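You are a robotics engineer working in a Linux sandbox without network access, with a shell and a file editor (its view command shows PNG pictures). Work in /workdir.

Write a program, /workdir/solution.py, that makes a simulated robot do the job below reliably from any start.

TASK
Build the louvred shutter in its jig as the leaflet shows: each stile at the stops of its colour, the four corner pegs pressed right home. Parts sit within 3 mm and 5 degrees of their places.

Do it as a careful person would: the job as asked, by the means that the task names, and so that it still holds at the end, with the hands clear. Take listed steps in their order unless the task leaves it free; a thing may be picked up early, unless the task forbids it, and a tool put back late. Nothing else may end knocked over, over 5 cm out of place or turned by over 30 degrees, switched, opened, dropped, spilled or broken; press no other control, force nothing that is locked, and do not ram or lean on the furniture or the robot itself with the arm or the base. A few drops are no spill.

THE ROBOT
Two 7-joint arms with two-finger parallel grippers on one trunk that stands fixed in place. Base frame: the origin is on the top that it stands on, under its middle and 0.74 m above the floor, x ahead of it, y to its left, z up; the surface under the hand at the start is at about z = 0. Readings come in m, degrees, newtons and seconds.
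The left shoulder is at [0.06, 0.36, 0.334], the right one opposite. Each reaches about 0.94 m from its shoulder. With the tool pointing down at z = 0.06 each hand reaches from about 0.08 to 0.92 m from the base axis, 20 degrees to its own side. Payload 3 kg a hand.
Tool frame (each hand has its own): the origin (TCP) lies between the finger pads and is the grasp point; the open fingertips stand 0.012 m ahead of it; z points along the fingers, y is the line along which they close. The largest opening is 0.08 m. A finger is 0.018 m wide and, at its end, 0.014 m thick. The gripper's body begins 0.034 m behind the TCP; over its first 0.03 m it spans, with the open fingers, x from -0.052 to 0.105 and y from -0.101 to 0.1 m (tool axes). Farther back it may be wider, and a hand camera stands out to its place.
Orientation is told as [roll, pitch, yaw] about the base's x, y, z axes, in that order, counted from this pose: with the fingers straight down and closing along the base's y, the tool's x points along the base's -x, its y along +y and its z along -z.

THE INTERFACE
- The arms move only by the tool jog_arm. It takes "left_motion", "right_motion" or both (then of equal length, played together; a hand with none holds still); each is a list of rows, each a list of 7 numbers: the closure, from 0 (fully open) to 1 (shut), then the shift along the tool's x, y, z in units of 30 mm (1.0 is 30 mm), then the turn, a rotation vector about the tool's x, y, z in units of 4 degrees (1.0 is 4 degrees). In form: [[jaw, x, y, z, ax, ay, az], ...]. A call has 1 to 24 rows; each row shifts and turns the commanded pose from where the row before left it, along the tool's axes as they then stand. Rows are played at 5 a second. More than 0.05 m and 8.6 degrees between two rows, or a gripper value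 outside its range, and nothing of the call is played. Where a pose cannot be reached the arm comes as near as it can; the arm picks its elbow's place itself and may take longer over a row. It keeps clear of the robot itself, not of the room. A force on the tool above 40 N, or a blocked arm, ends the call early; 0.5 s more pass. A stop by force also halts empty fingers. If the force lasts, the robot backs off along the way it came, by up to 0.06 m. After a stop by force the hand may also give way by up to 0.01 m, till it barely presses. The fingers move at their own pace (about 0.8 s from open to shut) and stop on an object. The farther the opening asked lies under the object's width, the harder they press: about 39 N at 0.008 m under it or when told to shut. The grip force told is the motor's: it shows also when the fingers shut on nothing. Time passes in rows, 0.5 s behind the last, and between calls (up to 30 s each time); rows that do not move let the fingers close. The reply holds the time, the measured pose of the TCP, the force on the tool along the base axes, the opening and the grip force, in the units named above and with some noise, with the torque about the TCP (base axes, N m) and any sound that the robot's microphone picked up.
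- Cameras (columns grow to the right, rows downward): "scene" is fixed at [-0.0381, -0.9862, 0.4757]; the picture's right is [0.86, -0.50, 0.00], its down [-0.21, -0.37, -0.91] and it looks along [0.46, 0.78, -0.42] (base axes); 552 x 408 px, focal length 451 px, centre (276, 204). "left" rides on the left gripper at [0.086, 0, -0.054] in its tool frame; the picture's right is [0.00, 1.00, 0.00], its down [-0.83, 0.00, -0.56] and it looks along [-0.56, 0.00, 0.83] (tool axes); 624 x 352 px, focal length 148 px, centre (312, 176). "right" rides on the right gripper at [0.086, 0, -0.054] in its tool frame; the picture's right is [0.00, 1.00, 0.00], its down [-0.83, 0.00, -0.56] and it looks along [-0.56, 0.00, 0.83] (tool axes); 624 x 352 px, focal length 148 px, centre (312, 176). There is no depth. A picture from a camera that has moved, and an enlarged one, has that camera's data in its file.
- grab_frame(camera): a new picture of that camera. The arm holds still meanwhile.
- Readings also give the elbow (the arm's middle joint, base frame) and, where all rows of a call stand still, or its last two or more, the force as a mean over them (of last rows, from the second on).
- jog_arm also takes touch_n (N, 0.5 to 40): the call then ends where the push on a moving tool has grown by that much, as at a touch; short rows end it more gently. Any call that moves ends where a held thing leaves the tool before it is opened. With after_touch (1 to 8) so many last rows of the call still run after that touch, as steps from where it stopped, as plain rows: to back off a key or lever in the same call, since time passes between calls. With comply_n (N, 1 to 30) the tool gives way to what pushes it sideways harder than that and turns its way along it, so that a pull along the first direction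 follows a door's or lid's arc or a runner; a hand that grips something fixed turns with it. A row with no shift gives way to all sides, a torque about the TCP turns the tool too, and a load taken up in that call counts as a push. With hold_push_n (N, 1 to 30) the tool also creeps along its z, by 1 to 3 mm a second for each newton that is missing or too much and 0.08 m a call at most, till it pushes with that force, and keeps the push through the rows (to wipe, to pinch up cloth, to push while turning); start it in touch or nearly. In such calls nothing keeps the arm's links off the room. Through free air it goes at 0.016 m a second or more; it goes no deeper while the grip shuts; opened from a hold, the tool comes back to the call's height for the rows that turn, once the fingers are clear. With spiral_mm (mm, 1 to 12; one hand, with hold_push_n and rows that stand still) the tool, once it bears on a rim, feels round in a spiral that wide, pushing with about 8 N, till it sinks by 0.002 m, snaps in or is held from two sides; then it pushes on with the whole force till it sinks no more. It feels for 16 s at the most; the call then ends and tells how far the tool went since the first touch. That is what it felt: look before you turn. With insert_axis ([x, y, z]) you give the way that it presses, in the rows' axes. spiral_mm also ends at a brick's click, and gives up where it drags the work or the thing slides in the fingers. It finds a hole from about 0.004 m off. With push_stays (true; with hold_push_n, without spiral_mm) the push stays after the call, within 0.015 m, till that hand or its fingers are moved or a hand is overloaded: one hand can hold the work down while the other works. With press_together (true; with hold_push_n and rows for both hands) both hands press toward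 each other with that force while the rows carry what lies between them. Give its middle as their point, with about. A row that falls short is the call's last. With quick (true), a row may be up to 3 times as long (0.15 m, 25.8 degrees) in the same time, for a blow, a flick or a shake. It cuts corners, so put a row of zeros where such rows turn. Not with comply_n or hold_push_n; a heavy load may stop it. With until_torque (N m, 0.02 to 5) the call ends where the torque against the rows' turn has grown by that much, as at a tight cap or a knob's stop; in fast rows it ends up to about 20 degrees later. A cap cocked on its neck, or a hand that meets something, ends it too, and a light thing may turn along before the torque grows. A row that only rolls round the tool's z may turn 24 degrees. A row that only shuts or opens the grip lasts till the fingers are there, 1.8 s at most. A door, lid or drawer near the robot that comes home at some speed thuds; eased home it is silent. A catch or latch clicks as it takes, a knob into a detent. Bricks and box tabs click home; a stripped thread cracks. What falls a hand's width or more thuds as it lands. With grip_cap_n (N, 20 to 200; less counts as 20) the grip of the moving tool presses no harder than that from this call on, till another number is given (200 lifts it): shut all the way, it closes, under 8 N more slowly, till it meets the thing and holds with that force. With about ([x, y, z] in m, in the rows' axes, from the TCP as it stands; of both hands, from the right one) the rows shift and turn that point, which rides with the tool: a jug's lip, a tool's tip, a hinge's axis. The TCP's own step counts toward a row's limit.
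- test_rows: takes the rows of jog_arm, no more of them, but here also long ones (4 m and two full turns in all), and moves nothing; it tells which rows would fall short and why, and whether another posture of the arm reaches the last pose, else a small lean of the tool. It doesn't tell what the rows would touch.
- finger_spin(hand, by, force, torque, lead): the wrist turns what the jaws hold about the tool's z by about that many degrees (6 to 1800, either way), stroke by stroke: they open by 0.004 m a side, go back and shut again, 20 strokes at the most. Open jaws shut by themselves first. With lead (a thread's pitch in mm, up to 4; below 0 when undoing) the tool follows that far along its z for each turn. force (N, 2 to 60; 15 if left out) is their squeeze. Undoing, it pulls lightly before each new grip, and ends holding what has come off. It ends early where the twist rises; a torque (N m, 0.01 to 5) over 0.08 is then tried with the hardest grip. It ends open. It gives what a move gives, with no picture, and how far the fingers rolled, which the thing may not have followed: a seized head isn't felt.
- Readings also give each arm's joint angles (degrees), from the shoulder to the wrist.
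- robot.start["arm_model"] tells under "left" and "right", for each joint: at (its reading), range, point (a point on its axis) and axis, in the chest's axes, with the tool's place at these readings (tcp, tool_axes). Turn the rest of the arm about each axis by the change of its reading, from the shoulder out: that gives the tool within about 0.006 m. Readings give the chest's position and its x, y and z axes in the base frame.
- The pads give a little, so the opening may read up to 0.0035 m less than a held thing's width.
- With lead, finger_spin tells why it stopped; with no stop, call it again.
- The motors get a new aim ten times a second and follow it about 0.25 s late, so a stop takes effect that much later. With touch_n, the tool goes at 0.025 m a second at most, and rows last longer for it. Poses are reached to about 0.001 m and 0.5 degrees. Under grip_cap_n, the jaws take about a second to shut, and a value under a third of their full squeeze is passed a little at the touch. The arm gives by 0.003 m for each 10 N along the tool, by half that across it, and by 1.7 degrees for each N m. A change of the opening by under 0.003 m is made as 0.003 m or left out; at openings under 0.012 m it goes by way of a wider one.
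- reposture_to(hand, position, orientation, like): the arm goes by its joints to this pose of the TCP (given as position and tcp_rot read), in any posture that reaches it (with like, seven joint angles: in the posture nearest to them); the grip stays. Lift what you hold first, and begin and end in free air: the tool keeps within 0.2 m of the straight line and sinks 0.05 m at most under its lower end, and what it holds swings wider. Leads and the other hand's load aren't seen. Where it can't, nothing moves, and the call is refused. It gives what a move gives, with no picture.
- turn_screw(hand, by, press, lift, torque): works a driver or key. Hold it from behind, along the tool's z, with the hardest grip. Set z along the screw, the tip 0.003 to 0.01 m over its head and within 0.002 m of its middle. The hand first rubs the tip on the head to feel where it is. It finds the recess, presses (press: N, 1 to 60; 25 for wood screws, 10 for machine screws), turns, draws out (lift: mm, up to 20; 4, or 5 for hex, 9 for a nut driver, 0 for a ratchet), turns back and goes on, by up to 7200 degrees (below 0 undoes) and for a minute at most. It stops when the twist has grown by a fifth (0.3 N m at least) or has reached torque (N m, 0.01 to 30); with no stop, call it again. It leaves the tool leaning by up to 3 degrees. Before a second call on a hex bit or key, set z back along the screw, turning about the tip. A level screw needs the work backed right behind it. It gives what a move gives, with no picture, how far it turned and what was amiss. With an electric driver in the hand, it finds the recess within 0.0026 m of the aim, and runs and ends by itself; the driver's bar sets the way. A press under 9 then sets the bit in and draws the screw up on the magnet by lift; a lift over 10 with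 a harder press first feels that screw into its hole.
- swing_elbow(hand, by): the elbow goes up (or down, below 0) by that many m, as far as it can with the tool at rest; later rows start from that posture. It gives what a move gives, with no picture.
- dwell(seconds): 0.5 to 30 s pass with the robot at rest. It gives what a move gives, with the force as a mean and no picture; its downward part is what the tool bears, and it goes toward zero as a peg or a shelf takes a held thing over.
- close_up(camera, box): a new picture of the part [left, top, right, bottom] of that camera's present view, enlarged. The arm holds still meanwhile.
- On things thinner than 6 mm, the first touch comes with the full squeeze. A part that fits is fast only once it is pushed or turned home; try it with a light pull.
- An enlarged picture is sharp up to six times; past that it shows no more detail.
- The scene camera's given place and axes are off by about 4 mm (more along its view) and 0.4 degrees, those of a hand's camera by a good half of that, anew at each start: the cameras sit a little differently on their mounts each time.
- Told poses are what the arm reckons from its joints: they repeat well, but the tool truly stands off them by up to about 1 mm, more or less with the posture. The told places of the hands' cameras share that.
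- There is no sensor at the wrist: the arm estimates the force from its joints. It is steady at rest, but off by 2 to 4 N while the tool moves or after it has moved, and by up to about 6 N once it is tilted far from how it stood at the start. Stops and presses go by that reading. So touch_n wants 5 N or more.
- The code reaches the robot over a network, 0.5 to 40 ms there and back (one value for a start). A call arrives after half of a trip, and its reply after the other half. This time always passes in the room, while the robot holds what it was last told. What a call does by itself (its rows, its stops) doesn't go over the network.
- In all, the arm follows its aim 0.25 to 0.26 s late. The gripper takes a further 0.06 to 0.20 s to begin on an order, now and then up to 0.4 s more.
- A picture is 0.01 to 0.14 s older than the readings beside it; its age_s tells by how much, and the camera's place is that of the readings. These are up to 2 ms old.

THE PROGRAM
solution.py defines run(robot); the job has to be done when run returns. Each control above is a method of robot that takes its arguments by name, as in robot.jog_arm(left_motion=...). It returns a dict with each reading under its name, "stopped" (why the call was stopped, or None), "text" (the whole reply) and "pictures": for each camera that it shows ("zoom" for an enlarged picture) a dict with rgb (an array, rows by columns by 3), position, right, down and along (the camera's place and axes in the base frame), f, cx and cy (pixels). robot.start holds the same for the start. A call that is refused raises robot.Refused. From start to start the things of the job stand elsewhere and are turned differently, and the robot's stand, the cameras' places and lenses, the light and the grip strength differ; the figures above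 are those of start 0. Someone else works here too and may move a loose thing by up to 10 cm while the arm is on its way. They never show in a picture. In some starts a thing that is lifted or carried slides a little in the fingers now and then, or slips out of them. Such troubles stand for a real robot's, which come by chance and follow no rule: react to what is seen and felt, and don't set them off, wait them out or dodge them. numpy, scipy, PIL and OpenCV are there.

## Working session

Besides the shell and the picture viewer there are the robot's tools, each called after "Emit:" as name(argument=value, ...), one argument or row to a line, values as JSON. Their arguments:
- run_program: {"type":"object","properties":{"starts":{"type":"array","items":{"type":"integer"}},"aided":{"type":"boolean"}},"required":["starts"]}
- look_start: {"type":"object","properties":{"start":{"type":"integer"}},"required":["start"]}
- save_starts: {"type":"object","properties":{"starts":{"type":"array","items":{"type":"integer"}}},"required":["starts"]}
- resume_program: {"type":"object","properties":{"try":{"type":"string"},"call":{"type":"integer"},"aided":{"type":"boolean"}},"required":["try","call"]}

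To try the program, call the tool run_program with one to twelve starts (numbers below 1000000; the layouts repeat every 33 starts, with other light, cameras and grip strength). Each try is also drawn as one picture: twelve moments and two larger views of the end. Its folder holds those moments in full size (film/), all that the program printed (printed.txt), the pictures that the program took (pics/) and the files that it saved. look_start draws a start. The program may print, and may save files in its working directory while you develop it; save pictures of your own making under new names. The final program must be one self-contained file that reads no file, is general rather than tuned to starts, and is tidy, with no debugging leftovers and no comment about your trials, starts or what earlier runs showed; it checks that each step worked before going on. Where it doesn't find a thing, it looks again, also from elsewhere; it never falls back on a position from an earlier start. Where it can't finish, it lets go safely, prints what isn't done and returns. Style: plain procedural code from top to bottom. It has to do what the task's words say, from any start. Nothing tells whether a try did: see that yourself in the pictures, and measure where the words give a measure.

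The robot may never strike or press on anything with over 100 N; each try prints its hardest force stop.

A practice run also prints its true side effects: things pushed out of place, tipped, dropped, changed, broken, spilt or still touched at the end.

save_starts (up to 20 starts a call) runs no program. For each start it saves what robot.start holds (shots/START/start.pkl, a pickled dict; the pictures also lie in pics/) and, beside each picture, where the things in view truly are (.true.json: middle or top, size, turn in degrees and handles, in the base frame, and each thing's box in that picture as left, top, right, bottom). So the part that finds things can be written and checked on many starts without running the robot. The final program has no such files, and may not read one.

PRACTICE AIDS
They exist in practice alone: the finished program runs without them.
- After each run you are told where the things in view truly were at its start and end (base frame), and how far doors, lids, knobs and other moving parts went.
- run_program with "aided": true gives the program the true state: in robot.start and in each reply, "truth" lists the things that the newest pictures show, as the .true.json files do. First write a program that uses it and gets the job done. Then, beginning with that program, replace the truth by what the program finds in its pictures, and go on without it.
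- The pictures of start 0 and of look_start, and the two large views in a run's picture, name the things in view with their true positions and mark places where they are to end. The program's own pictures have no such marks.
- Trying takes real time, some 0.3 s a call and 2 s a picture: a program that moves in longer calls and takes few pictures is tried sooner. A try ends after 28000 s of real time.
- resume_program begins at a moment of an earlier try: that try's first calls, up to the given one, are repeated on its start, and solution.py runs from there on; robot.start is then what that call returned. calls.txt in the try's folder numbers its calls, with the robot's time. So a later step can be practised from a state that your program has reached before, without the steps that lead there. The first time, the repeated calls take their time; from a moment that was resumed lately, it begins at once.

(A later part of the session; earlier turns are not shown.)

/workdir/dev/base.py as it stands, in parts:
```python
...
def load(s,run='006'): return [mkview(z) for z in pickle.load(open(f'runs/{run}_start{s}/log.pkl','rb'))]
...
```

```bash
cd /workdir && cat dev/hooks.py dev/mkres.sh dev/e1.py dev/ed.py dev/o.sh dev/g.sh; ls dev; ls runs/029_start37
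```

```text
# ======== dev hooks
import pickle, time, os, sys, traceback, warnings; warnings.simplefilter("ignore")
np.set_printoptions(precision=1, suppress=True, linewidth=200)
_F = open('out.txt', 'w'); _N = [0]; _D = [0]; _VIEWS = {}; _FITS = []
def _six(T): return '[' + ' '.join('%.1f' % v for v in np.r_[T[:3, 3] * 1000, Rotation.from_matrix(T[:3, :3]).as_euler('xyz', degrees=True)]) + ']'
def _d(A, B): return '(' + ' '.join('%.1f' % v for v in difference(A, B) * np.r_[[1000] * 3, [57.3] * 3]) + ')'
def _P(*a): print('%d %.0fs' % (_N[0], NOW.get('time_s', 0)), ' ' * _D[0], *a, file=_F, flush=True)
def _s(a):
    if isinstance(a, np.ndarray) and a.shape == (4, 4): return _six(a @ DOWN if a[2, 2] < -0.3 else a)
    if isinstance(a, dict): return a['kind'] + _six(a['pose']) if 'kind' in a else 'v%s' % a.get('id')
    if isinstance(a, (tuple, list)): return '<' + ','.join(_s(x) for x in a[:6]) + '>'
    if isinstance(a, float): return '%.4f' % a
    return '' if isinstance(a, _R) else str(a)[:110]
class _R:
    def __init__(s, r): s._r = r; s.start = r.start; s.Refused = r.Refused
    def __getattr__(s, n):
        def f(**k):
            _N[0] += 1; r = getattr(s._r, n)(**k)
            for l in r['text'].split('\n'):
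                if not l.startswith(('left', 'right', 'chest', 'time_s', 'taken', 'stopped in', 'truth', 'hardest press', 'stops so far')) and 'times; it has' not in l: _P('TEXT', l[:200])
            return r
        return f
def _wrap(name):
    f = globals()[name]
    def g(*a, **k):
        if name == 'choose_grip' and not any(a[0] is p for p in PARTS): return f(*a, **k)
        _P('>' + name, *[_s(x) for x in a]); _D[0] += 1
        try: r = f(*a, **k)
        finally: _D[0] -= 1
        _P('<' + name, _s(r), *([np.round(NOW[a[1] + '_joint angles'])] if name == 'unwind' else [])); return r
    globals()[name] = g
for _n in 'pick place unwind sits put_down choose_grip survey find_jig find_leaflet calibrate recover install inspect search press_peg spot_fallen dip_in touch_off slide comb fish_out'.split():
    if _n in globals(): _wrap(_n)
_play = play
def play(robot, hand, poses, **o):
    r = _play(robot, hand, poses, **o)
    if len(poses) > 3 or r or sys._getframe(1).f_code.co_name == 'touch_off': _P('play', hand[0], len(poses), _six(poses[-1] @ DOWN), 'err', _d(poses[-1], tool_pose(hand)), 'F', NOW[hand + '_force'], 'o %.1f' % (NOW[hand + '_opening'] * 1000), o or '', (r or '').replace('the force on the tool changed by as much as was asked','TOUCH').split(';')[0][:90], 'q%s' % np.round(NOW[hand + '_joint angles']).astype(int) if len(poses) > 14 and not o else '')
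    return r
_settle = settle
def settle(robot, hand, goal, *a):
    r = _settle(robot, hand, goal, *a); _P('settled', _d(goal, tool_pose(hand))); return r
_travel = travel
def travel(robot, hand, goal, *a, **k):
    r = _travel(robot, hand, goal, *a, **k)
    if r: _P('TRAVELFAIL', r, _s(goal))
    return r
_picture = picture
def picture(robot, hand, *a, **k):
    v = _picture(robot, hand, *a, **k); v['id'] = _N[0]
    _VIEWS[v['id']] = dict(v, image=cv2.imencode('.jpg', v['image'].clip(0, 255).astype(np.uint8), [1, 95])[1], parts=[dict(p) for p in PARTS], truth=NOW.get('truth')); return v
_fit = fit; _Q = [0]; _best_fit = best_fit
def best_fit(views, kind, guesses, reaches, *a):
    _Q[0] = 1; r = _best_fit(views, kind, guesses, reaches, *a); _Q[0] = 0
    _P('fit#%d' % len(_FITS), 'BEST of', len(guesses), [v['id'] for v in views], _s(r))
    if r[0]: _FITS.append(([v['id'] for v in views], kind, None, None, reaches, [np.float32(s) for s in surroundings()], r[0]['pose']))
    return r
def fit(views, model, guess, spread, reaches, solids=(), **k):
    r = _fit(views, model, guess, spread, reaches, solids, **k)
    if _Q[0]: return r
    name = [n for n in MODELS if MODELS[n] is model][0]
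    _P('fit#%d' % len(_FITS), name, [v['id'] for v in views], _six(r[0]), 'd', _d(guess, r[0]), 'sup %.2f' % r[1])
    _FITS.append(([v['id'] for v in views], name, guess, spread, reaches, [np.float32(s) for s in solids], r[0])); return r
_run = run
def run(robot):
    t = time.process_time()
    try: _run(_R(robot))
    except Exception: _P(traceback.format_exc()); raise
    finally:
        for h in JIG: _P('JIG', h, _six(JIG[h]), _six(MOUNT[h]))
        _P('END cpu %.0f' % (time.process_time() - t))
        pickle.dump(dict(views=_VIEWS, fits=_FITS, state={n: globals()[n] for n in 'LENS MOUNT GAIN SHOULDER JIG PARTS FIXED RACKS HOMES'.split()}), open('log.pkl', 'wb'))
# mkres.sh RUN CALL exp.py [more.py] : solution.py = src + hooks + state of RUN (parts as at CALL) + experiment (defines _run)
cd /workdir; python3 - "$1" "$2" > dev/_state.py <<'P'
import pickle,base64,sys
L=pickle.load(open(f'runs/{sys.argv[1]}/log.pkl','rb'));S=L['state']
S['PARTS']=L['views'][max(i for i in L['views'] if i<=int(sys.argv[2]))]['parts']
print('_STATE=%r'%base64.b64encode(pickle.dumps(S)))
P
shift; shift; sh dev/build.sh dev/res.py dev/_state.py $@
def _run(robot):
    _restore(robot, _STATE)
    search(robot, dict(new_part('slat', shift(0.355,-0.112,0.095)), fallen=True))
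    for p in PARTS:
        if p['kind']=='slat' and not p['fallen'] and p['seat'] is None: p['seat']=16
    _go_on(robot, 9, 10)
import glob
def rep(a,b,cnt=1):
    fs=[f for f in glob.glob('/workdir/src/*.py')+['/workdir/dev/hooks.py'] if a in open(f).read()]
    n=sum(open(f).read().count(a) for f in fs)
    assert n==cnt,(n,a)
    for f in fs:
        s=open(f).read();open(f,'w').write(s.replace(a,b))
def fn(name,new):
    import re
    for f in sorted(glob.glob('/workdir/src/*.py')):
        s=open(f).read();m=re.search(r'^def %s\(.*?(?=^\S|\Z)'%name,s.replace('\ndef %s('%name,'\ndef %s('%name),re.S|re.M) if ('def %s('%name) in s else None
        if m:
            i=m.start();m2=re.search(r'^\S',s[i+3:].split('\n',1)[1],re.M)
            j=len(s) if not m2 else i+3+len(s[i+3:].split('\n',1)[0])+1+m2.start()
            open(f,'w').write(s[:i]+(new.strip('\n')+'\n\n\n' if new.strip() else '')+s[j:]);return
    raise KeyError(name)
# sh dev/o.sh RUN from to [width]
awk -v a=$2 -v b=$3 '$1>=a && $1<=b' runs/$1/out.txt | grep -v "unwind" | sed -E 's/^([0-9]+) [0-9]+s +/\1 /; s/-0\.0/0/g; s/\.0\b//g; s/stopped in row/row/; s/\((left|right) hand\)//; s/the force on the tool passed its limit/LIMIT/; s/\(the read.*//' | cut -c1-${4:-170}
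sh dev/o.sh $1 $2 $3 175 | grep -v "settled\|>choose" | sed -E "s/ o [0-9.]+//; s/\{'touch_n': ([0-9]+)\}/t\1/; s/play . //; s/ +q\[.*//"
_state.py
base.py
build.sh
bundle.py
c.py
col.py
drop.py
e1.py
ed.py
fal.py
g.sh
hooks.py
inh.py
jig0.py
jig1.py
jig2.py
kin.py
lib0.py
lint.py
mkres.sh
mont.py
mounts.pkl
o.sh
parts1.py
parts2.py
refit.py
res.py
sf.py
show.py
slatstat.py
sum.py
sum2.py
t1.py
t10.py
t11.py
t12.py
t2.py
t3.py
t4.py
t5.py
t6.py
t7.py
t8.py
t9.py
tile.py
tr.py
wall.py
calls.txt
film.png
log.pkl
out.txt
printed.txt
solution.py
```

```bash
cd /workdir && cp -r src src_v5 && cat dev/res.py dev/drop.py dev/base.py dev/sum2.py dev/slatstat.py dev/sf.py; nproc; free -g
```

```text
# ---- resume support
def _restore(robot, d):
    L = pickle.loads(__import__('base64').b64decode(d))
    for n, v in L.items():
        g = globals()[n]; g.clear(); (g.update if isinstance(g, dict) else g.extend)(v)
    note(robot.start)
    for p in PARTS: p['lie'] = UPRIGHT if np.allclose(p['lie'], UPRIGHT) else p['lie']
    for s in RACKS: s[2, 3] = 0.019 if abs(s[2, 3] - 0.024) < 0.0006 else s[2, 3]
    for h in SIDE: AIM[h] = tool_pose(h); JAWS[h] = NOW[h + '_opening'] if NOW[h + '_grasp_force'] < 5 else 0.0
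def _truth(robot, word):
    r = robot.grab_frame(camera='scene')
    _P('TRUTH', [(t['name'], t.get('centre'), t.get('tilt')) if isinstance(t, dict) and 'name' in t else t for t in r.get('truth', []) if word in str(t)])
def _go_on(robot, first, last=17):
    for n in range(first, last):
        if not install(robot, n): break
    for h in SIDE: park(robot, h)

# ======== forced drops (practice only)
import random
_DROP = dict(n=None, done=set(), seat=None); _KINDS = ('blue stile', 'red stile', 'rail', 'slat', 'cover strip', 'peg'); _PROB = dict(slat=1.0, peg=1.0)
_jog = _R.__getattr__
def _ga(s, n):
    f = _jog(s, n)
    if n != 'jog_arm': return f
    def g(**k):
        key = [a for a in k if a.endswith('_motion')][0]; hand = key[:-7]; rows = k[key]
        if _DROP['n'] is None or not holds(hand): return f(**k)
        if len(rows) <= _DROP['n']: _DROP['n'] -= len(rows); return f(**k)
        n, _DROP['n'] = _DROP['n'], None
        jaw = 1 - max(0.014, SPAN[hand] + 0.006) / WIDE
        rows = rows[:n] + [[jaw] + r[1:] for r in (rows + [[0] * 7] * 3)[n:n + 3]]
        _P('NOTE forced drop'); f(**{key: rows[:24]}); r = dict(f(**{key: [[1.0] + [0] * 6] * 3})); r['stopped'] = 'forced'; return r
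    return g
_R.__getattr__ = _ga
_install = install
def install(robot, number):
    if number == 0: random.seed(float(NOW['left_position'][0]) + LENS['left']['f'])
    _DROP['n'] = random.randint(10, 22) if random.random() < _PROB.get(SEATS[number][0], 0.4) else None
    r = _install(robot, number)
    return r or SEATS[number][0] in ('slat', 'peg')
import os;os.environ['OPENBLAS_NUM_THREADS']='1'
import cv2,numpy as np,pickle,time,json
from scipy.spatial.transform import Rotation
np.set_printoptions(precision=2,suppress=True,linewidth=170)
exec(open('dev/show.py').read())
import glob
for _f in sorted(glob.glob('src/*.py')): exec(compile(open(_f).read(),_f,'exec'))
MOUNT.update(left=np.eye(4),right=np.eye(4))
def six(T): return np.r_[T[:3,3]*1000,Rotation.from_matrix(T[:3,:3]).as_euler('xyz',degrees=True)]
def mkview(z):
    T=np.eye(4);T[:3,:3]=Rotation.from_matrix(np.c_[z['right'],z['down'],z['along']]).as_matrix();T[:3,3]=z['position']
    tool=np.eye(4);tool[:3,3],tool[:3,:3]=z['tool']
    return dict(told=T,hand=z['hand'],f=z['f'],centre=np.array([z['cx'],z['cy']])-0.5,image=cv2.GaussianBlur(z['rgb'].astype(np.float32),(0,0),0.7),tool=tool,opening=z['opening'],tag=z['tag'])
def draw(view,items,solids=(),k=1):
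    im=cv2.resize(view['image'].clip(0,255).astype(np.uint8),None,fx=k,fy=k,interpolation=cv2.INTER_CUBIC)
    for model,pose in items:
        P=apply(pose,model['points']);s=in_sight(view,P,placed(model['solids'],pose)+list(solids))
        for u,v in (project(view,P[s])+0.5)*k-0.5: cv2.circle(im,(int(u*16),int(v*16)),14,(0,255,255),-1,cv2.LINE_AA,4)
    return im
def load(s,run='006'): return [mkview(z) for z in pickle.load(open(f'runs/{run}_start{s}/log.pkl','rb'))]
def loadrun(d):
    L=pickle.load(open(glob.glob(f'runs/{d}/log.pkl')[0],'rb'))
    for n,v in L['state'].items():
        g=globals()[n]; g.clear(); (g.update if isinstance(g,dict) else g.extend)(v)
    return L
def getview(L,i): v=dict(L['views'][i]);v['image']=np.float32(cv2.imdecode(v['image'],1));return v
# chain of events per seat, only seats with trouble
import sys,re,glob
for d in [x for a in sys.argv[1:] for x in sorted(glob.glob(f'runs/{a}*'))]:
    print('==',d);ev=[];bad=False
    for l in open(d+'/out.txt'):
        w=l.split();n=w[0] if w else ''
        m=re.search(r'>install +(\d+)',l)
        if m: ev=['[%s]@%s'%(m.group(1),n)];bad=False
        if 'forced drop' in l or 'left the tool' in l and 'play' in l: ev.append('DROP@'+n);bad=True
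        m=re.search(r'(fit#\d+) BEST of (\d+) \[.*?\] <(?:\D*\[(.*?)\]|None),([\d.]+)>',l)
        if m: ev.append('f%s(%s|%.2f)'%(m.group(1)[4:],' '.join('%.0f'%float(x) for x in (m.group(3) or '').split()),float(m.group(4))))
        m=re.search(r'<(pick|place|slide|sits|press\w*|choose_grip) (False|None)',l)
        if m: ev.append(m.group(1)+'X@'+n);bad=True
        if "'touch_n': 8" in l and 'TOUCH' in l and ' o 0.0' not in l: ev.append('c@'+n);bad=True
        if '<pick True' in l: ev.append('p')
        if 'TRAVELFAIL' in l and 'forced' not in l and 'left the tool' not in l: ev.append('TF@%s:%s'%(n,' '.join(w[3:])[:45].split('[')[0]));bad=True
        if 'passed its limit' in l and 'play' in l: ev.append('40N@'+n);bad=True
        if 'TEXT' in l and 'snap' not in l and 'thud' not in l: ev.append('@%s'%n+' '.join(w[3:])[:60]);bad=True
        if 'Error' in l: print(l)
        m=re.search(r'<install (\w+)',l)
        if m and (bad or m.group(1)!='True'): print(' ',' '.join(ev)[:600],'OK' if m.group(1)=='True' else 'FAILED')
import sys,re,glob
for d in [x for a in sys.argv[1:] for x in sorted(glob.glob(f'runs/{a}*'))]:
    out=[];st=0
    for l in open(d+'/out.txt'):
        if '>place' in l and ' slat[' in l: st=1;cur=''
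        m=re.search(r'fit#\d+ slat .* d \((\S+) (\S+) (\S+) (\S+) (\S+) (\S+)\) sup (\S+)',l)
        if st==1 and m: cur='%s/%s'%(m.group(1),m.group(7)[1:]);st=2
        if st==2 and "'touch_n': 8" in l and 'TOUCH' in l: cur+='c'
        if st and '<place' in l: out.append(cur);st=0
    print(d[5:],' '.join('%-11s'%o for o in out))
# sf.py RUN f12 v30 ... : draw fits / views
exec(open('dev/base.py').read())
L=loadrun(sys.argv[1]);ims=[]
for a in sys.argv[2:]:
    if a[0]=='v': ims.append(lab(draw(getview(L,int(a[1:])),[]),a));continue
    ids,name,guess,spread,reaches,solids,T=L['fits'][int(a[1:])]
    for i in ids:
        v=getview(L,i);m=MODELS[name]
        if 'outline' in m: m=m['outline'](apply(inverse(T),camera(v)[:3,3]))
        ims.append(lab(draw(v,[(m,T)],solids),f'{a} v{i}'))
tile(ims,'v/a.png',min(3,len(ims)) if len(ims)!=4 else 2,1 if len(ims)<=4 else 0.8)
2
               total        used        free      shared  buff/cache   available
Mem:               3           0           3           0           0           3
Swap:              0           0           0
```

```bash
cd /workdir && sh dev/g.sh 029_start37 140 200 | head -70; python3 dev/sum2.py 029; python3 dev/slatstat.py 029
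```

```text
140 8 [432.5 24 45.9 -0.1 36 -89.5] err (0.1 0.1 0.7 0 0 -0.1) F [-4.3, -2.1, 4.8] t8  
142 4 [433.7 24 45.9 -0.1 36 -89.5] err (-1.2 0.1 0.6 0.2 0.1 -0.1) F [-1.2, -0.7, 2.8]   
143 10 [434 0.5 78.3 -0.1 36 -89.5] err (-0.1 0.3 -0.6 0.2 0.1 -0.1) F [-0.8, -1.2, 1]   
143 <place True
143 >sits  left blue stile[432 30.2 11.6 0 0.1 -90] [97 0 12 0 0 -90]
144 16 [459.4 30.7 140.2 0 28 0] err (-0.4 0.2 -0.6 0.4 0.3 -0.1) F [-1.3, -1.1, 1]
146 fit#57 blue stile [145, 146] [432.2 30.8 11.4 -0.1 0 -90] d (-0.1 0.5 -0.2 0 0.2 0) sup 0.78
146 <sits True
146 <install True
146 >install  1
146 <choose_grip <left,[0 0 32.2 0 18 0],[0 0 0 0 0 0]>
146 >pick  left red stile[314.3 343.7 -0.3 0 0 1.8] [0 0 32.2 0 18 0]
147 15 [314.3 343.7 70 0 18 1.8] err (-0.3 -0.3 0.7 0.3 0.2 -0.2) F [-1.3, 0, 2.4]
149 fit#58 red stile [148, 149] [314.1 343.8 -0.4 0 0 1.8] d (-0.2 0.1 -0.1 0 0 0) sup 0.96
150 8 [314.1 343.8 52.8 0 18 1.8] err (0 -0.2 0.2 0.3 0.2 -0.2) F [-0.9, -0.5, 1.3] t12  
153 9 [314.1 343.8 31.8 0 18 1.8] err (0.1 -0.3 0.7 -0.1 -0.2 -0.1) F [-1.6, -1.9, 1.3] t12  
154 4 [314.1 343.8 31.8 0 18 1.8] err (0.2 -0.4 0.6 -0.1 -0.2 -0.1) F [-1.6, -2, 1.4]   
155 11 [314.1 343.8 82.2 0 18 1.8] err (0.3 -0.2 0.5 -0.1 -0.7 -0.1) F [-1.1, -0.7, -3.2]   
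155 <pick True
155 >place  left red stile[314.5 343.6 49.9 0 -0.5 1.8] [-97 0 12 0 0 -90] [0 0 0 0 0 0]
156 30 [238 29.9 130.3 -0.1 17.9 -90.1] err (72.1 111 -17.3 -0.1 -0.2 54) F [-0.7, 0.2, 2.1]  row 16 : the held thing left the tool
156 TRAVELFAIL row 16 : the held thing left the tool; the commanded pose is now the measured one [238 29.9 130.3 -0.1 17.9 -90.1]
156 <place False
157 4 [310.1 140.9 113 0.1 17.7 -36.1] err (0 0 -0.2 0.1 0.1 0) F [-0.7, 0.4, 1.9]   
158 9 [319.9 133.7 151.1 0.1 17.7 -36.1] err (0 -0.2 0.1 0.1 0.1 0) F [1, -0.7, 1.8]   
158 >search  red stile[310.1 141 80.2 0.2 -0.1 -36]
158 >spot_fallen  left red stile 0.3101 0.1410
159 16 [349.4 208.2 247.7 0 6 -120] err (-0.1 0 -0.2 -0.1 0.1 0) F [-0.4, -0.1, 0.6]
161 20 [232.2 141.5 247.7 0 6 0] err (-0.2 0 0.3 -0.2 -0.1 0.1) F [-0.4, 0.3, 1.5]
164 36 [348.6 73.4 247.7 0 6 120] err (-0.2 0.4 0.2 0 0.1 0) F [-1.4, -0.3, 1.9]
165 fit#59 BEST of 24 [160, 162, 165] <red stile[309.1 141.2 61.9 -88.6 -7.9 140.5],0.3731>
166 20 [325.8 176.1 247 0 6 -120] err (-0.3 0.3 0 -0.1 0 0.1) F [0.2, -0.7, 1.2]
168 20 [240.6 127.9 247 0 6 0] err (-0.2 -0.2 0.2 0.2 -0.2 0) F [0.3, -0.4, 0.7]
171 36 [325 78.2 247 0 6 120] err (-0.1 0 0.2 -0.1 -0.1 0.2) F [-0.9, -0.3, 2.4]
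172 fit#60 BEST of 12 [167, 169, 172, 160] <red stile[309.2 141.2 62.1 -88.9 -7.9 140.5],0.3462>
172 <spot_fallen None
172 >survey  <<left,0.3101,0.1410>,<left,0.3901,0.0410>,<left,0.3200,0.4000>,<left,0.4600,0.4200>,<right,0.3000,-0.3800>,<right,0.5500,-0.3800>>
174 36 [387.9 141.4 307.6 0 34 0] err (-0.1 0.5 0.2 -0.1 -0.1 -0.1) F [-0.9, 0, 0.2]
176 8 [467.9 41.4 307.6 0 34 0] err (0.1 0.4 0.3 -0.1 -0.1 -0.1) F [-0.7, 0.2, 1.3]   
178 16 [397.8 400.4 307.6 0 34 0] err (0 0.3 0.1 0 0.2 -0.2) F [-0.7, -2.4, 2.5]
180 8 [537.8 420.4 307.6 0 34 0] err (0.4 0.2 0.2 0 0.2 -0.1) F [-0.6, -1.6, 0.5]   
182 9 [420 520 320 0 15 0] err (0 0.9 0.4 -0.1 0.1 -0.1) F [-1, -1.1, 0.9]   
183 9 [378.2 -379.5 306.8 0 34 0] err (-0.4 -0.4 0.1 0.4 -0.1 0) F [2, -0.8, -0.1]   
185 9 [563.6 -379.5 308 0 22 0] err (0.3 0.2 -0.1 0.3 0.2 0.1) F [-0.5, -0.2, 1.1]   
187 12 [498.2 -99.5 306.8 0 34 0] err (-0.5 0 1.5 0.2 -0.2 0.1) F [-0.3, -2.3, 1.3]   
189 17 [420 -520 320 0 15 0] err (0.6 -0.1 -0.4 0.4 0.3 0.3) F [0.7, -0.3, 0.3]
190 7 [377.8 550.4 307.6 0 34 0] err (0.2 0.9 0.6 -0.2 0.1 0.1) F [0.4, -1.1, 2]   
192 7 [420 520 320 0 15 0] err (0.1 0.6 0.4 0.2 0 0.1) F [-2.1, 0.3, 1.8]   
193 7 [438.2 -529.5 306.8 0 34 0] err (0.7 0.3 -1.1 0.1 0.1 0) F [-1.9, 0.3, 1.5]   
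195 10 [621.5 -449.5 303.6 0 16 0] err (0.1 0.3 -0.3 0.5 0.1 0) F [-1.4, -0.2, -0.5]   
197 10 [420 -520 320 0 15 0] err (0.3 -0.1 -0.7 0.3 0 0.1) F [1, 0.8, 1.2]   
198 9 [580.9 480.4 304.2 0 16 0] err (0.3 0.3 0 -0.1 0.1 0.1) F [-0.9, -0.3, 1.9]   
200 12 [437.8 250.4 307.6 0 34 0] err (0.4 0.4 0.4 0.1 0.1 0.1) F [-2, -0.8, 1.3]   
== runs/029_start33
  [1]@131 p c@162 OK
  [8]@324 pickX@327 f83(290 -349 10 0 0 -0|0.81) f84(290 -350 8 -0 -0 0|0.73) p OK
  [11]@407 p c@424 OK
  [12]@435 p c@455 OK
== runs/029_start34
  [3]@191 p c@218 OK
  [15]@515 p c@533 OK
  [16]@545 p c@560 OK
== runs/029_start35
  [1]@122 p c@153 OK
  [2]@159 p c@183 OK
  [3]@195 p c@219 OK
  [10]@373 p c@392 c@398 c@416 c@422 sitsX@442 f120(344 -88 38 91 11 174|1.00) f121(345 -89 39 90 11 174|0.49) pickX@465 f123(344 -88 39 93 11 174|0.88) f124(345 -89 39 90 11 174|0.62) choose_gripX@481 c@498 f125(451 438 21 -83 -12 -178|0.41) f126(451 439 22 -90 -11 -177|0.18) pickX@555 f143(582 280 0 1 -0 0|0.84) f144(583 280 -0 0 0 0|0.71) pickX@577 f146(429 411 64 68 -29 -180|0.37) f147(431 412 64 75 -29 -179|0.12) p c@621 c@627 c@633 c@639 OK
  [11]@653 p c@675 OK
  [12]@686 p c@703 OK
  [14]@748 p 40N@778 OK
  [16]@807 p c@824 OK
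== runs/029_start36
  [3]@191 p c@215 OK
  [12]@410 p c@430 OK
  [16]@534 p c@551 OK
== runs/029_start37
  [1]@146 p DROP@156 placeX@156 f59(309 141 62 -89 -8 140|0.37) f60(309 141 62 -89 -8 140|0.35) f61(|0.00) f61(|0.00) f61(392 62 71 -92 15 128|0.43) f62(391 62 68 -91 16 128|0.28) f63(|0.00) f63(|0.00) f63(|0.00) f63(|0.00) f63(|0.00) f63(|0.00) f63(|0.00) f63(301 144 78 -85 -7 140|0.29) f64(309 141 63 -91 -8 140|0.42) f65(309 141 62 -89 -8 140|0.35) FAILED
== runs/029_start38
  [1]@137 p c@168 OK
  [12]@421 p c@440 OK
== runs/029_start39
  [1]@135 p c@165 OK
  [2]@171 p c@198 OK
== runs/029_start40
  [5]@248 p c@266 c@272 c@278 OK
  [7]@307 p c@326 c@332 c@338 c@344 sitsX@367 f83(349 -2 37 87 11 177|0.99) f84(349 -3 39 90 11 177|0.68) p p placeX@423 c@430 f94(574 -419 1 -0 -0 0|0.85) f95(574 -419 -0 0 0 0|0.56) p c@463 OK
  [13]@589 p 40N@621 OK
== runs/029_start41
  [11]@400 p c@421 OK
  [12]@432 pickX@435 p OK
  [13]@461 p c@480 40N@493 OK
  [15]@526 p 40N@551 OK
== runs/029_start42
  [3]@199 p c@223 OK
  [4]@228 p c@249 OK
  [15]@510 p c@524 OK
  [16]@536 p c@553 OK
== runs/029_start43
  [2]@160 p c@184 c@188 c@194 c@200 c@206 c@212 c@218 c@224 c@235 c@239 c@245 c@251 c@267 OK
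  [3]@279 p c@307 c@313 c@319 c@325 OK
  [4]@345 p c@362 OK
  [7]@418 p c@434 c@440 c@446 c@452 c@458 c@464 sitsX@484 f81(329 46 34 -45 -11 -178|0.94) f82(328 45 34 -44 -11 -177|0.57) pickX@509 f88(329 43 34 -45 -11 -177|0.94) f89(328 34 31 -20 -11 -176|0.60) p placeX@546 DROP@547 f97(326 40 34 -45 -10 -173|0.95) f98(326 40 34 -43 -10 -173|0.81) pickX@576 f100(326 39 34 -50 -10 -172|0.85) f101(326 39 36 -50 -10 -172|0.64) 40N@608 pickX@609 TF@612:the arm fell short  f107(324 31 32 -14 -11 -178|0.79) f108(324 31 33 -13 -10 -178|0.79) p OK
  [12]@747 p c@767 c@773 OK
  [16]@874 p c@891 OK
== runs/029_start44
  [12]@397 p c@417 OK
029_start33 0.3/.95     0.1/.93     -0.2/.83    -0.4/.88    0.4/.92     0.0/.94     0.1/.90    
029_start34 -0.7/.96    -0.2/.97    0.1/.58     -0.5/.93    -0.2/.96    -0.8/.96    -0.2/.95   
029_start35 -1.0/.92    -0.0/.96    -0.1/.96    0.3/.96     -0.3/.96    -0.1/.96    1.1/.95cccc -0.1/.62cccc
029_start36 0.2/.96     -0.1/.92    -0.5/.83    0.0/.98     0.1/.93     -0.4/.95    -0.0/.88   
029_start37 
029_start38 0.6/.98     -0.1/.96    0.0/.88     -0.4/.89    -0.3/.98    0.0/.95     -0.1/.95   
029_start39 -0.1/.98    0.1/.90     0.1/.90     -0.4/.91    0.2/.88     -0.2/.91    -0.4/.95   
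029_start40 -0.0/.93    1.1/.90ccc  0.3/.97     1.2/.90cccc 0.2/.00     -0.2/.87c   -0.2/.88    -0.3/.93    -0.9/.98   
029_start41 0.5/.00     -0.3/.98    -0.2/.98    0.1/.91     0.2/.99     0.4/.98     0.1/.98    
029_start42 0.8/.95c    -0.2/.98    0.1/.98     0.1/.95     0.3/.91     0.0/.92     0.1/.94    
029_start43 0.2/.95c    -0.1/.99    0.4/.88     2.1/.64cccccc 0.7/.42     0.5/.90     -0.1/.92    1.2/.99     -0.0/.98   
029_start44 -0.1/.99    0.7/.98     -0.4/.67    -0.3/.90    -0.2/.96    -0.3/.96    0.1/.92    
```

```bash
cd /workdir && ls shots | head -50 | tr '\n' ' '; python3 - <<'P'
import pickle,glob,numpy as np
np.set_printoptions(precision=3,suppress=True)
for f in sorted(glob.glob('shots/*/start.pkl'),key=lambda s:int(s.split('/')[1])):
    s=pickle.load(open(f,'rb'));p=s['pictures']['scene']
    print(f.split('/')[1],np.array(p['position']),np.array(p['along']),round(p['f']),p['rgb'].shape)
P
sh dev/g.sh 029_start43 418 470 | head -60
```

```text
0 1 10 11 12 13 14 15 16 17 18 19 2 20 21 22 23 24 25 26 27 28 29 3 30 31 32 4 5 6 7 8 9 0 [-0.038 -0.986  0.476] [ 0.457  0.782 -0.424] 451 (408, 552, 3)
1 [ 0.028 -0.504  1.036] [ 0.307  0.386 -0.87 ] 433 (408, 552, 3)
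2 [-0.015  0.019  1.234] [ 0.3   -0.05  -0.952] 560 (408, 552, 3)
3 [-0.065 -0.896  0.566] [ 0.471  0.746 -0.471] 517 (408, 552, 3)
4 [-0.133  0.02   1.218] [ 0.358 -0.079 -0.931] 560 (408, 552, 3)
5 [ 0.063 -0.106  1.21 ] [ 0.218  0.083 -0.972] 538 (408, 552, 3)
6 [ 0.06  -0.127  1.225] [ 0.225  0.081 -0.971] 560 (408, 552, 3)
7 [-0.06  -0.903  0.372] [ 0.556  0.783 -0.279] 548 (408, 552, 3)
8 [-0.06  -0.7    1.307] [ 0.28   0.438 -0.855] 560 (408, 552, 3)
9 [-0.036 -0.049  1.132] [ 0.36   0.025 -0.933] 499 (408, 552, 3)
10 [-0.061  0.073  1.192] [ 0.281 -0.161 -0.946] 560 (408, 552, 3)
11 [0.031 1.05  0.376] [ 0.47  -0.824 -0.316] 485 (408, 552, 3)
12 [ 0.009 -0.051  1.138] [ 0.313  0.037 -0.949] 515 (408, 552, 3)
13 [-0.57   1.135  1.363] [ 0.522 -0.536 -0.663] 560 (408, 552, 3)
14 [-0.017 -0.005  1.143] [ 0.294 -0.058 -0.954] 560 (408, 552, 3)
15 [ 0.018 -0.911  0.488] [ 0.407  0.813 -0.417] 494 (408, 552, 3)
16 [ 0.066 -0.016  1.218] [ 0.197 -0.05  -0.979] 560 (408, 552, 3)
17 [-0.518 -1.43   0.741] [ 0.512  0.779 -0.36 ] 560 (408, 552, 3)
18 [ 0.009 -0.131  1.214] [ 0.264  0.092 -0.96 ] 555 (408, 552, 3)
19 [-0.069 -0.743  0.722] [ 0.448  0.62  -0.644] 454 (408, 552, 3)
20 [-0.797  1.878  0.783] [ 0.505 -0.806 -0.308] 560 (408, 552, 3)
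21 [ 0.01  -0.709  0.85 ] [ 0.41   0.453 -0.791] 560 (408, 552, 3)
22 [-0.327  1.214  1.447] [ 0.338 -0.591 -0.732] 560 (408, 552, 3)
23 [-0.461 -1.226  1.362] [ 0.411  0.604 -0.683] 560 (408, 552, 3)
24 [-0.027 -0.113  1.158] [ 0.318  0.087 -0.944] 531 (408, 552, 3)
25 [-0.299  0.881  1.09 ] [ 0.401 -0.548 -0.734] 508 (408, 552, 3)
26 [ 0.041 -0.779  0.719] [ 0.393  0.638 -0.662] 435 (408, 552, 3)
27 [-0.023 -0.802  0.709] [ 0.355  0.697 -0.622] 442 (408, 552, 3)
28 [ 0.143 -0.933  0.419] [ 0.317  0.877 -0.36 ] 480 (408, 552, 3)
29 [-0.074  0.012  1.191] [ 0.331 -0.068 -0.941] 560 (408, 552, 3)
30 [ 0.043 -0.059  1.202] [ 0.261  0.045 -0.964] 512 (408, 552, 3)
31 [-0.746  1.942  0.73 ] [ 0.513 -0.812 -0.278] 560 (408, 552, 3)
32 [-0.495  1.106  1.46 ] [ 0.499 -0.508 -0.702] 560 (408, 552, 3)
418 fit#62 blue stile [417, 418] [432.7 31.3 11.7 0.1 0.1 -90.2] d (0.2 0.7 -0.3 0 0 0.1) sup 0.84
418 fit#63 red stile [417, 418] [237.5 32.4 11.5 0.1 0.1 -90.3] d (-1 0.6 -0.2 0 0 0) sup 0.86
418 fit#64 louvre [417, 418] [335.3 78 20.6 35.1 0 -0.3] d (0 -0.5 0.8 0 0 0) sup 0.93
418 <sits True
418 <install True
418 >install  7
418 <choose_grip <right,[0 0 33.5 0 22 0],[0 0 0 0 0 0]>
418 >pick  right slat[291.1 -314 8.1 0 0 -0.4] [0 0 33.5 0 22 0]
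419 17 [291.1 -314 76.6 0 22 -0.4] err (0.7 0.3 -0.7 0.4 0.4 0.2) F [1.2, 0.1, -0.5]
421 fit#65 slat [420, 421] [290.5 -314.3 8.1 0.4 0.1 -0.3] d (-0.6 -0.3 0 0.4 0.1 0) sup 0.98
422 7 [290.6 -314.4 62.6 0 22 -0.3] err (0.8 0.3 -1 0.1 0 0.1) F [0.2, -0.9, -1.1] t12  
426 9 [290.6 -314.4 41.6 0 22 -0.3] err (-0.5 0.3 -0.3 0.1 0 0.1) F [1.6, 0.1, -0.7] t12  
427 4 [290.6 -314.4 41.6 0 22 -0.3] err (-0.5 0.3 -0.3 0.1 0 0.1) F [1.6, 0.1, -0.7]   
428 10 [290.6 -314.4 83.5 0 22 -0.3] err (0 0.5 -0.3 0.1 0 0.1) F [0.8, -0.1, -1.9]   
428 <pick True
428 >place  right slat[291.1 -313.9 50 0 0 -0.3] [0 14.7 20.1 35 0 0] [0 0 0 0 0 0]
429 24 [334.8 8.8 97.5 22.7 20.3 8.1] err (-0.3 -0.3 0.2 0.1 0.1 0.2) F [-0.3, 0.7, -0.5]
431 fit#66 slat [430, 431] [337.1 21.2 67 21.1 0.1 -0.4] d (2.1 0.7 0.2 -0.1 0.1 -0.3) sup 0.64
431 fit#67 blue stile [430, 431] [432.9 30.8 11.9 0.1 0.1 -90.3] d (0.4 0.1 0 0 0 0) sup 0.80
431 fit#68 red stile [430, 431] [238.1 32.1 11.5 0.1 0.1 -90.3] d (-0.4 0.3 -0.2 0 0 0) sup 0.77
432 6 [332.6 13.8 83.2 22.8 20.2 8.3] err (-0.5 0 -0.1 0 0.3 0) F [1.5, 1.4, -1]   
434 9 [332.7 18.8 70.1 22.8 20.2 8.3] err (0.7 -4 10.9 0.1 0.2 -0.1) F [-0.1, 0.1, -1.8] t8 row 4 : TOUCH 
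435 6 [334.6 15.2 79.5 22.8 20.2 8.3] err (-2.8 -0.3 1.1 -0.2 0 0) F [-4.7, -2.7, 2.4]   
437 6 [331.7 17 80.2 22.8 20.2 8.3] err (-0.5 -0.8 0 -0.2 -0.1 -0.3) F [0.4, -1.8, -2.7]   
440 8 [331.7 18.8 70.1 22.8 20.2 8.3] err (-0.9 -3.8 9.5 0 -0.2 0) F [1.7, 0.1, -1.7] t8 row 3 : TOUCH 
441 6 [333.7 15.6 78.3 22.8 20.2 8.3] err (-2.2 0.1 1 0.1 0.2 0.1) F [-5, -3, 3.3]   
443 6 [331.4 17.5 79 22.8 20.2 8.3] err (0.1 -1.5 0.3 -0.1 0.1 0) F [0.2, -4.1, 0]   
446 7 [331.4 19.1 70.2 22.8 20.2 8.3] err (0.2 -3.8 8.1 0 -0.1 0) F [1.3, -0.1, -3.1] t8 row 4 : TOUCH 
447 6 [333.4 16.4 77.1 22.8 20.2 8.3] err (-1.4 -0.6 1.4 0 0.1 0) F [-3.4, -4.9, 1.6]   
449 6 [331.8 18.3 77.9 22.8 20.2 8.3] err (-0.5 -0.5 0.5 -0.1 0.1 0) F [-0.1, -3.6, -2.1]   
452 7 [331.8 19.1 70.2 22.8 20.2 8.3] err (0.1 -4 7.6 0 0.1 0.2) F [0.6, -1.4, -1.8] t8 row 3 : TOUCH 
453 6 [333.8 16.6 76.8 22.8 20.2 8.3] err (-1.8 1 1.1 0 0.3 0.1) F [-4.6, -4.8, 1.9]   
455 6 [331.7 18.5 77.5 22.8 20.2 8.3] err (-0.4 0.5 0.1 -0.1 0.1 -0.3) F [-0.6, -3.1, -0.1]   
458 7 [331.7 20 70.6 22.8 20.2 8.3] err (0 -2.4 6.8 0 0.1 -0.3) F [1.1, -1.8, -1.7] t8 row 4 : TOUCH 
459 6 [333.7 18 75.9 22.8 20.2 8.3] err (-1.6 0.8 1.3 -0.4 0 0) F [-3.9, -4, 2.3]   
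461 6 [331.7 19.8 76.7 22.8 20.2 8.3] err (-0.4 0 -0.4 -0.1 0.1 0) F [-1.4, -2.6, -4.6]   
464 6 [331.7 20.5 70.7 22.8 20.2 8.3] err (-0.1 -2.6 5.3 0 -0.1 0.1) F [-0.1, -3.5, -2.3] t8 row 3 : TOUCH 
465 6 [333.7 18.9 74.8 22.8 20.2 8.3] err (-1.7 1 1.3 -0.1 0.1 0.1) F [-4.3, -3.9, -1.3]   
467 6 [331.8 20.8 75.5 22.8 20.2 8.3] err (-0.4 1 -0.3 -0.2 0.1 -0.1) F [1.1, -3.2, -4.4]   
470 6 [331.8 20.8 70.8 22.8 20.2 8.3] err (0.4 0 2.1 -0.1 -0.1 0) F [-0.7, -4.8, 1.2] t8  
```

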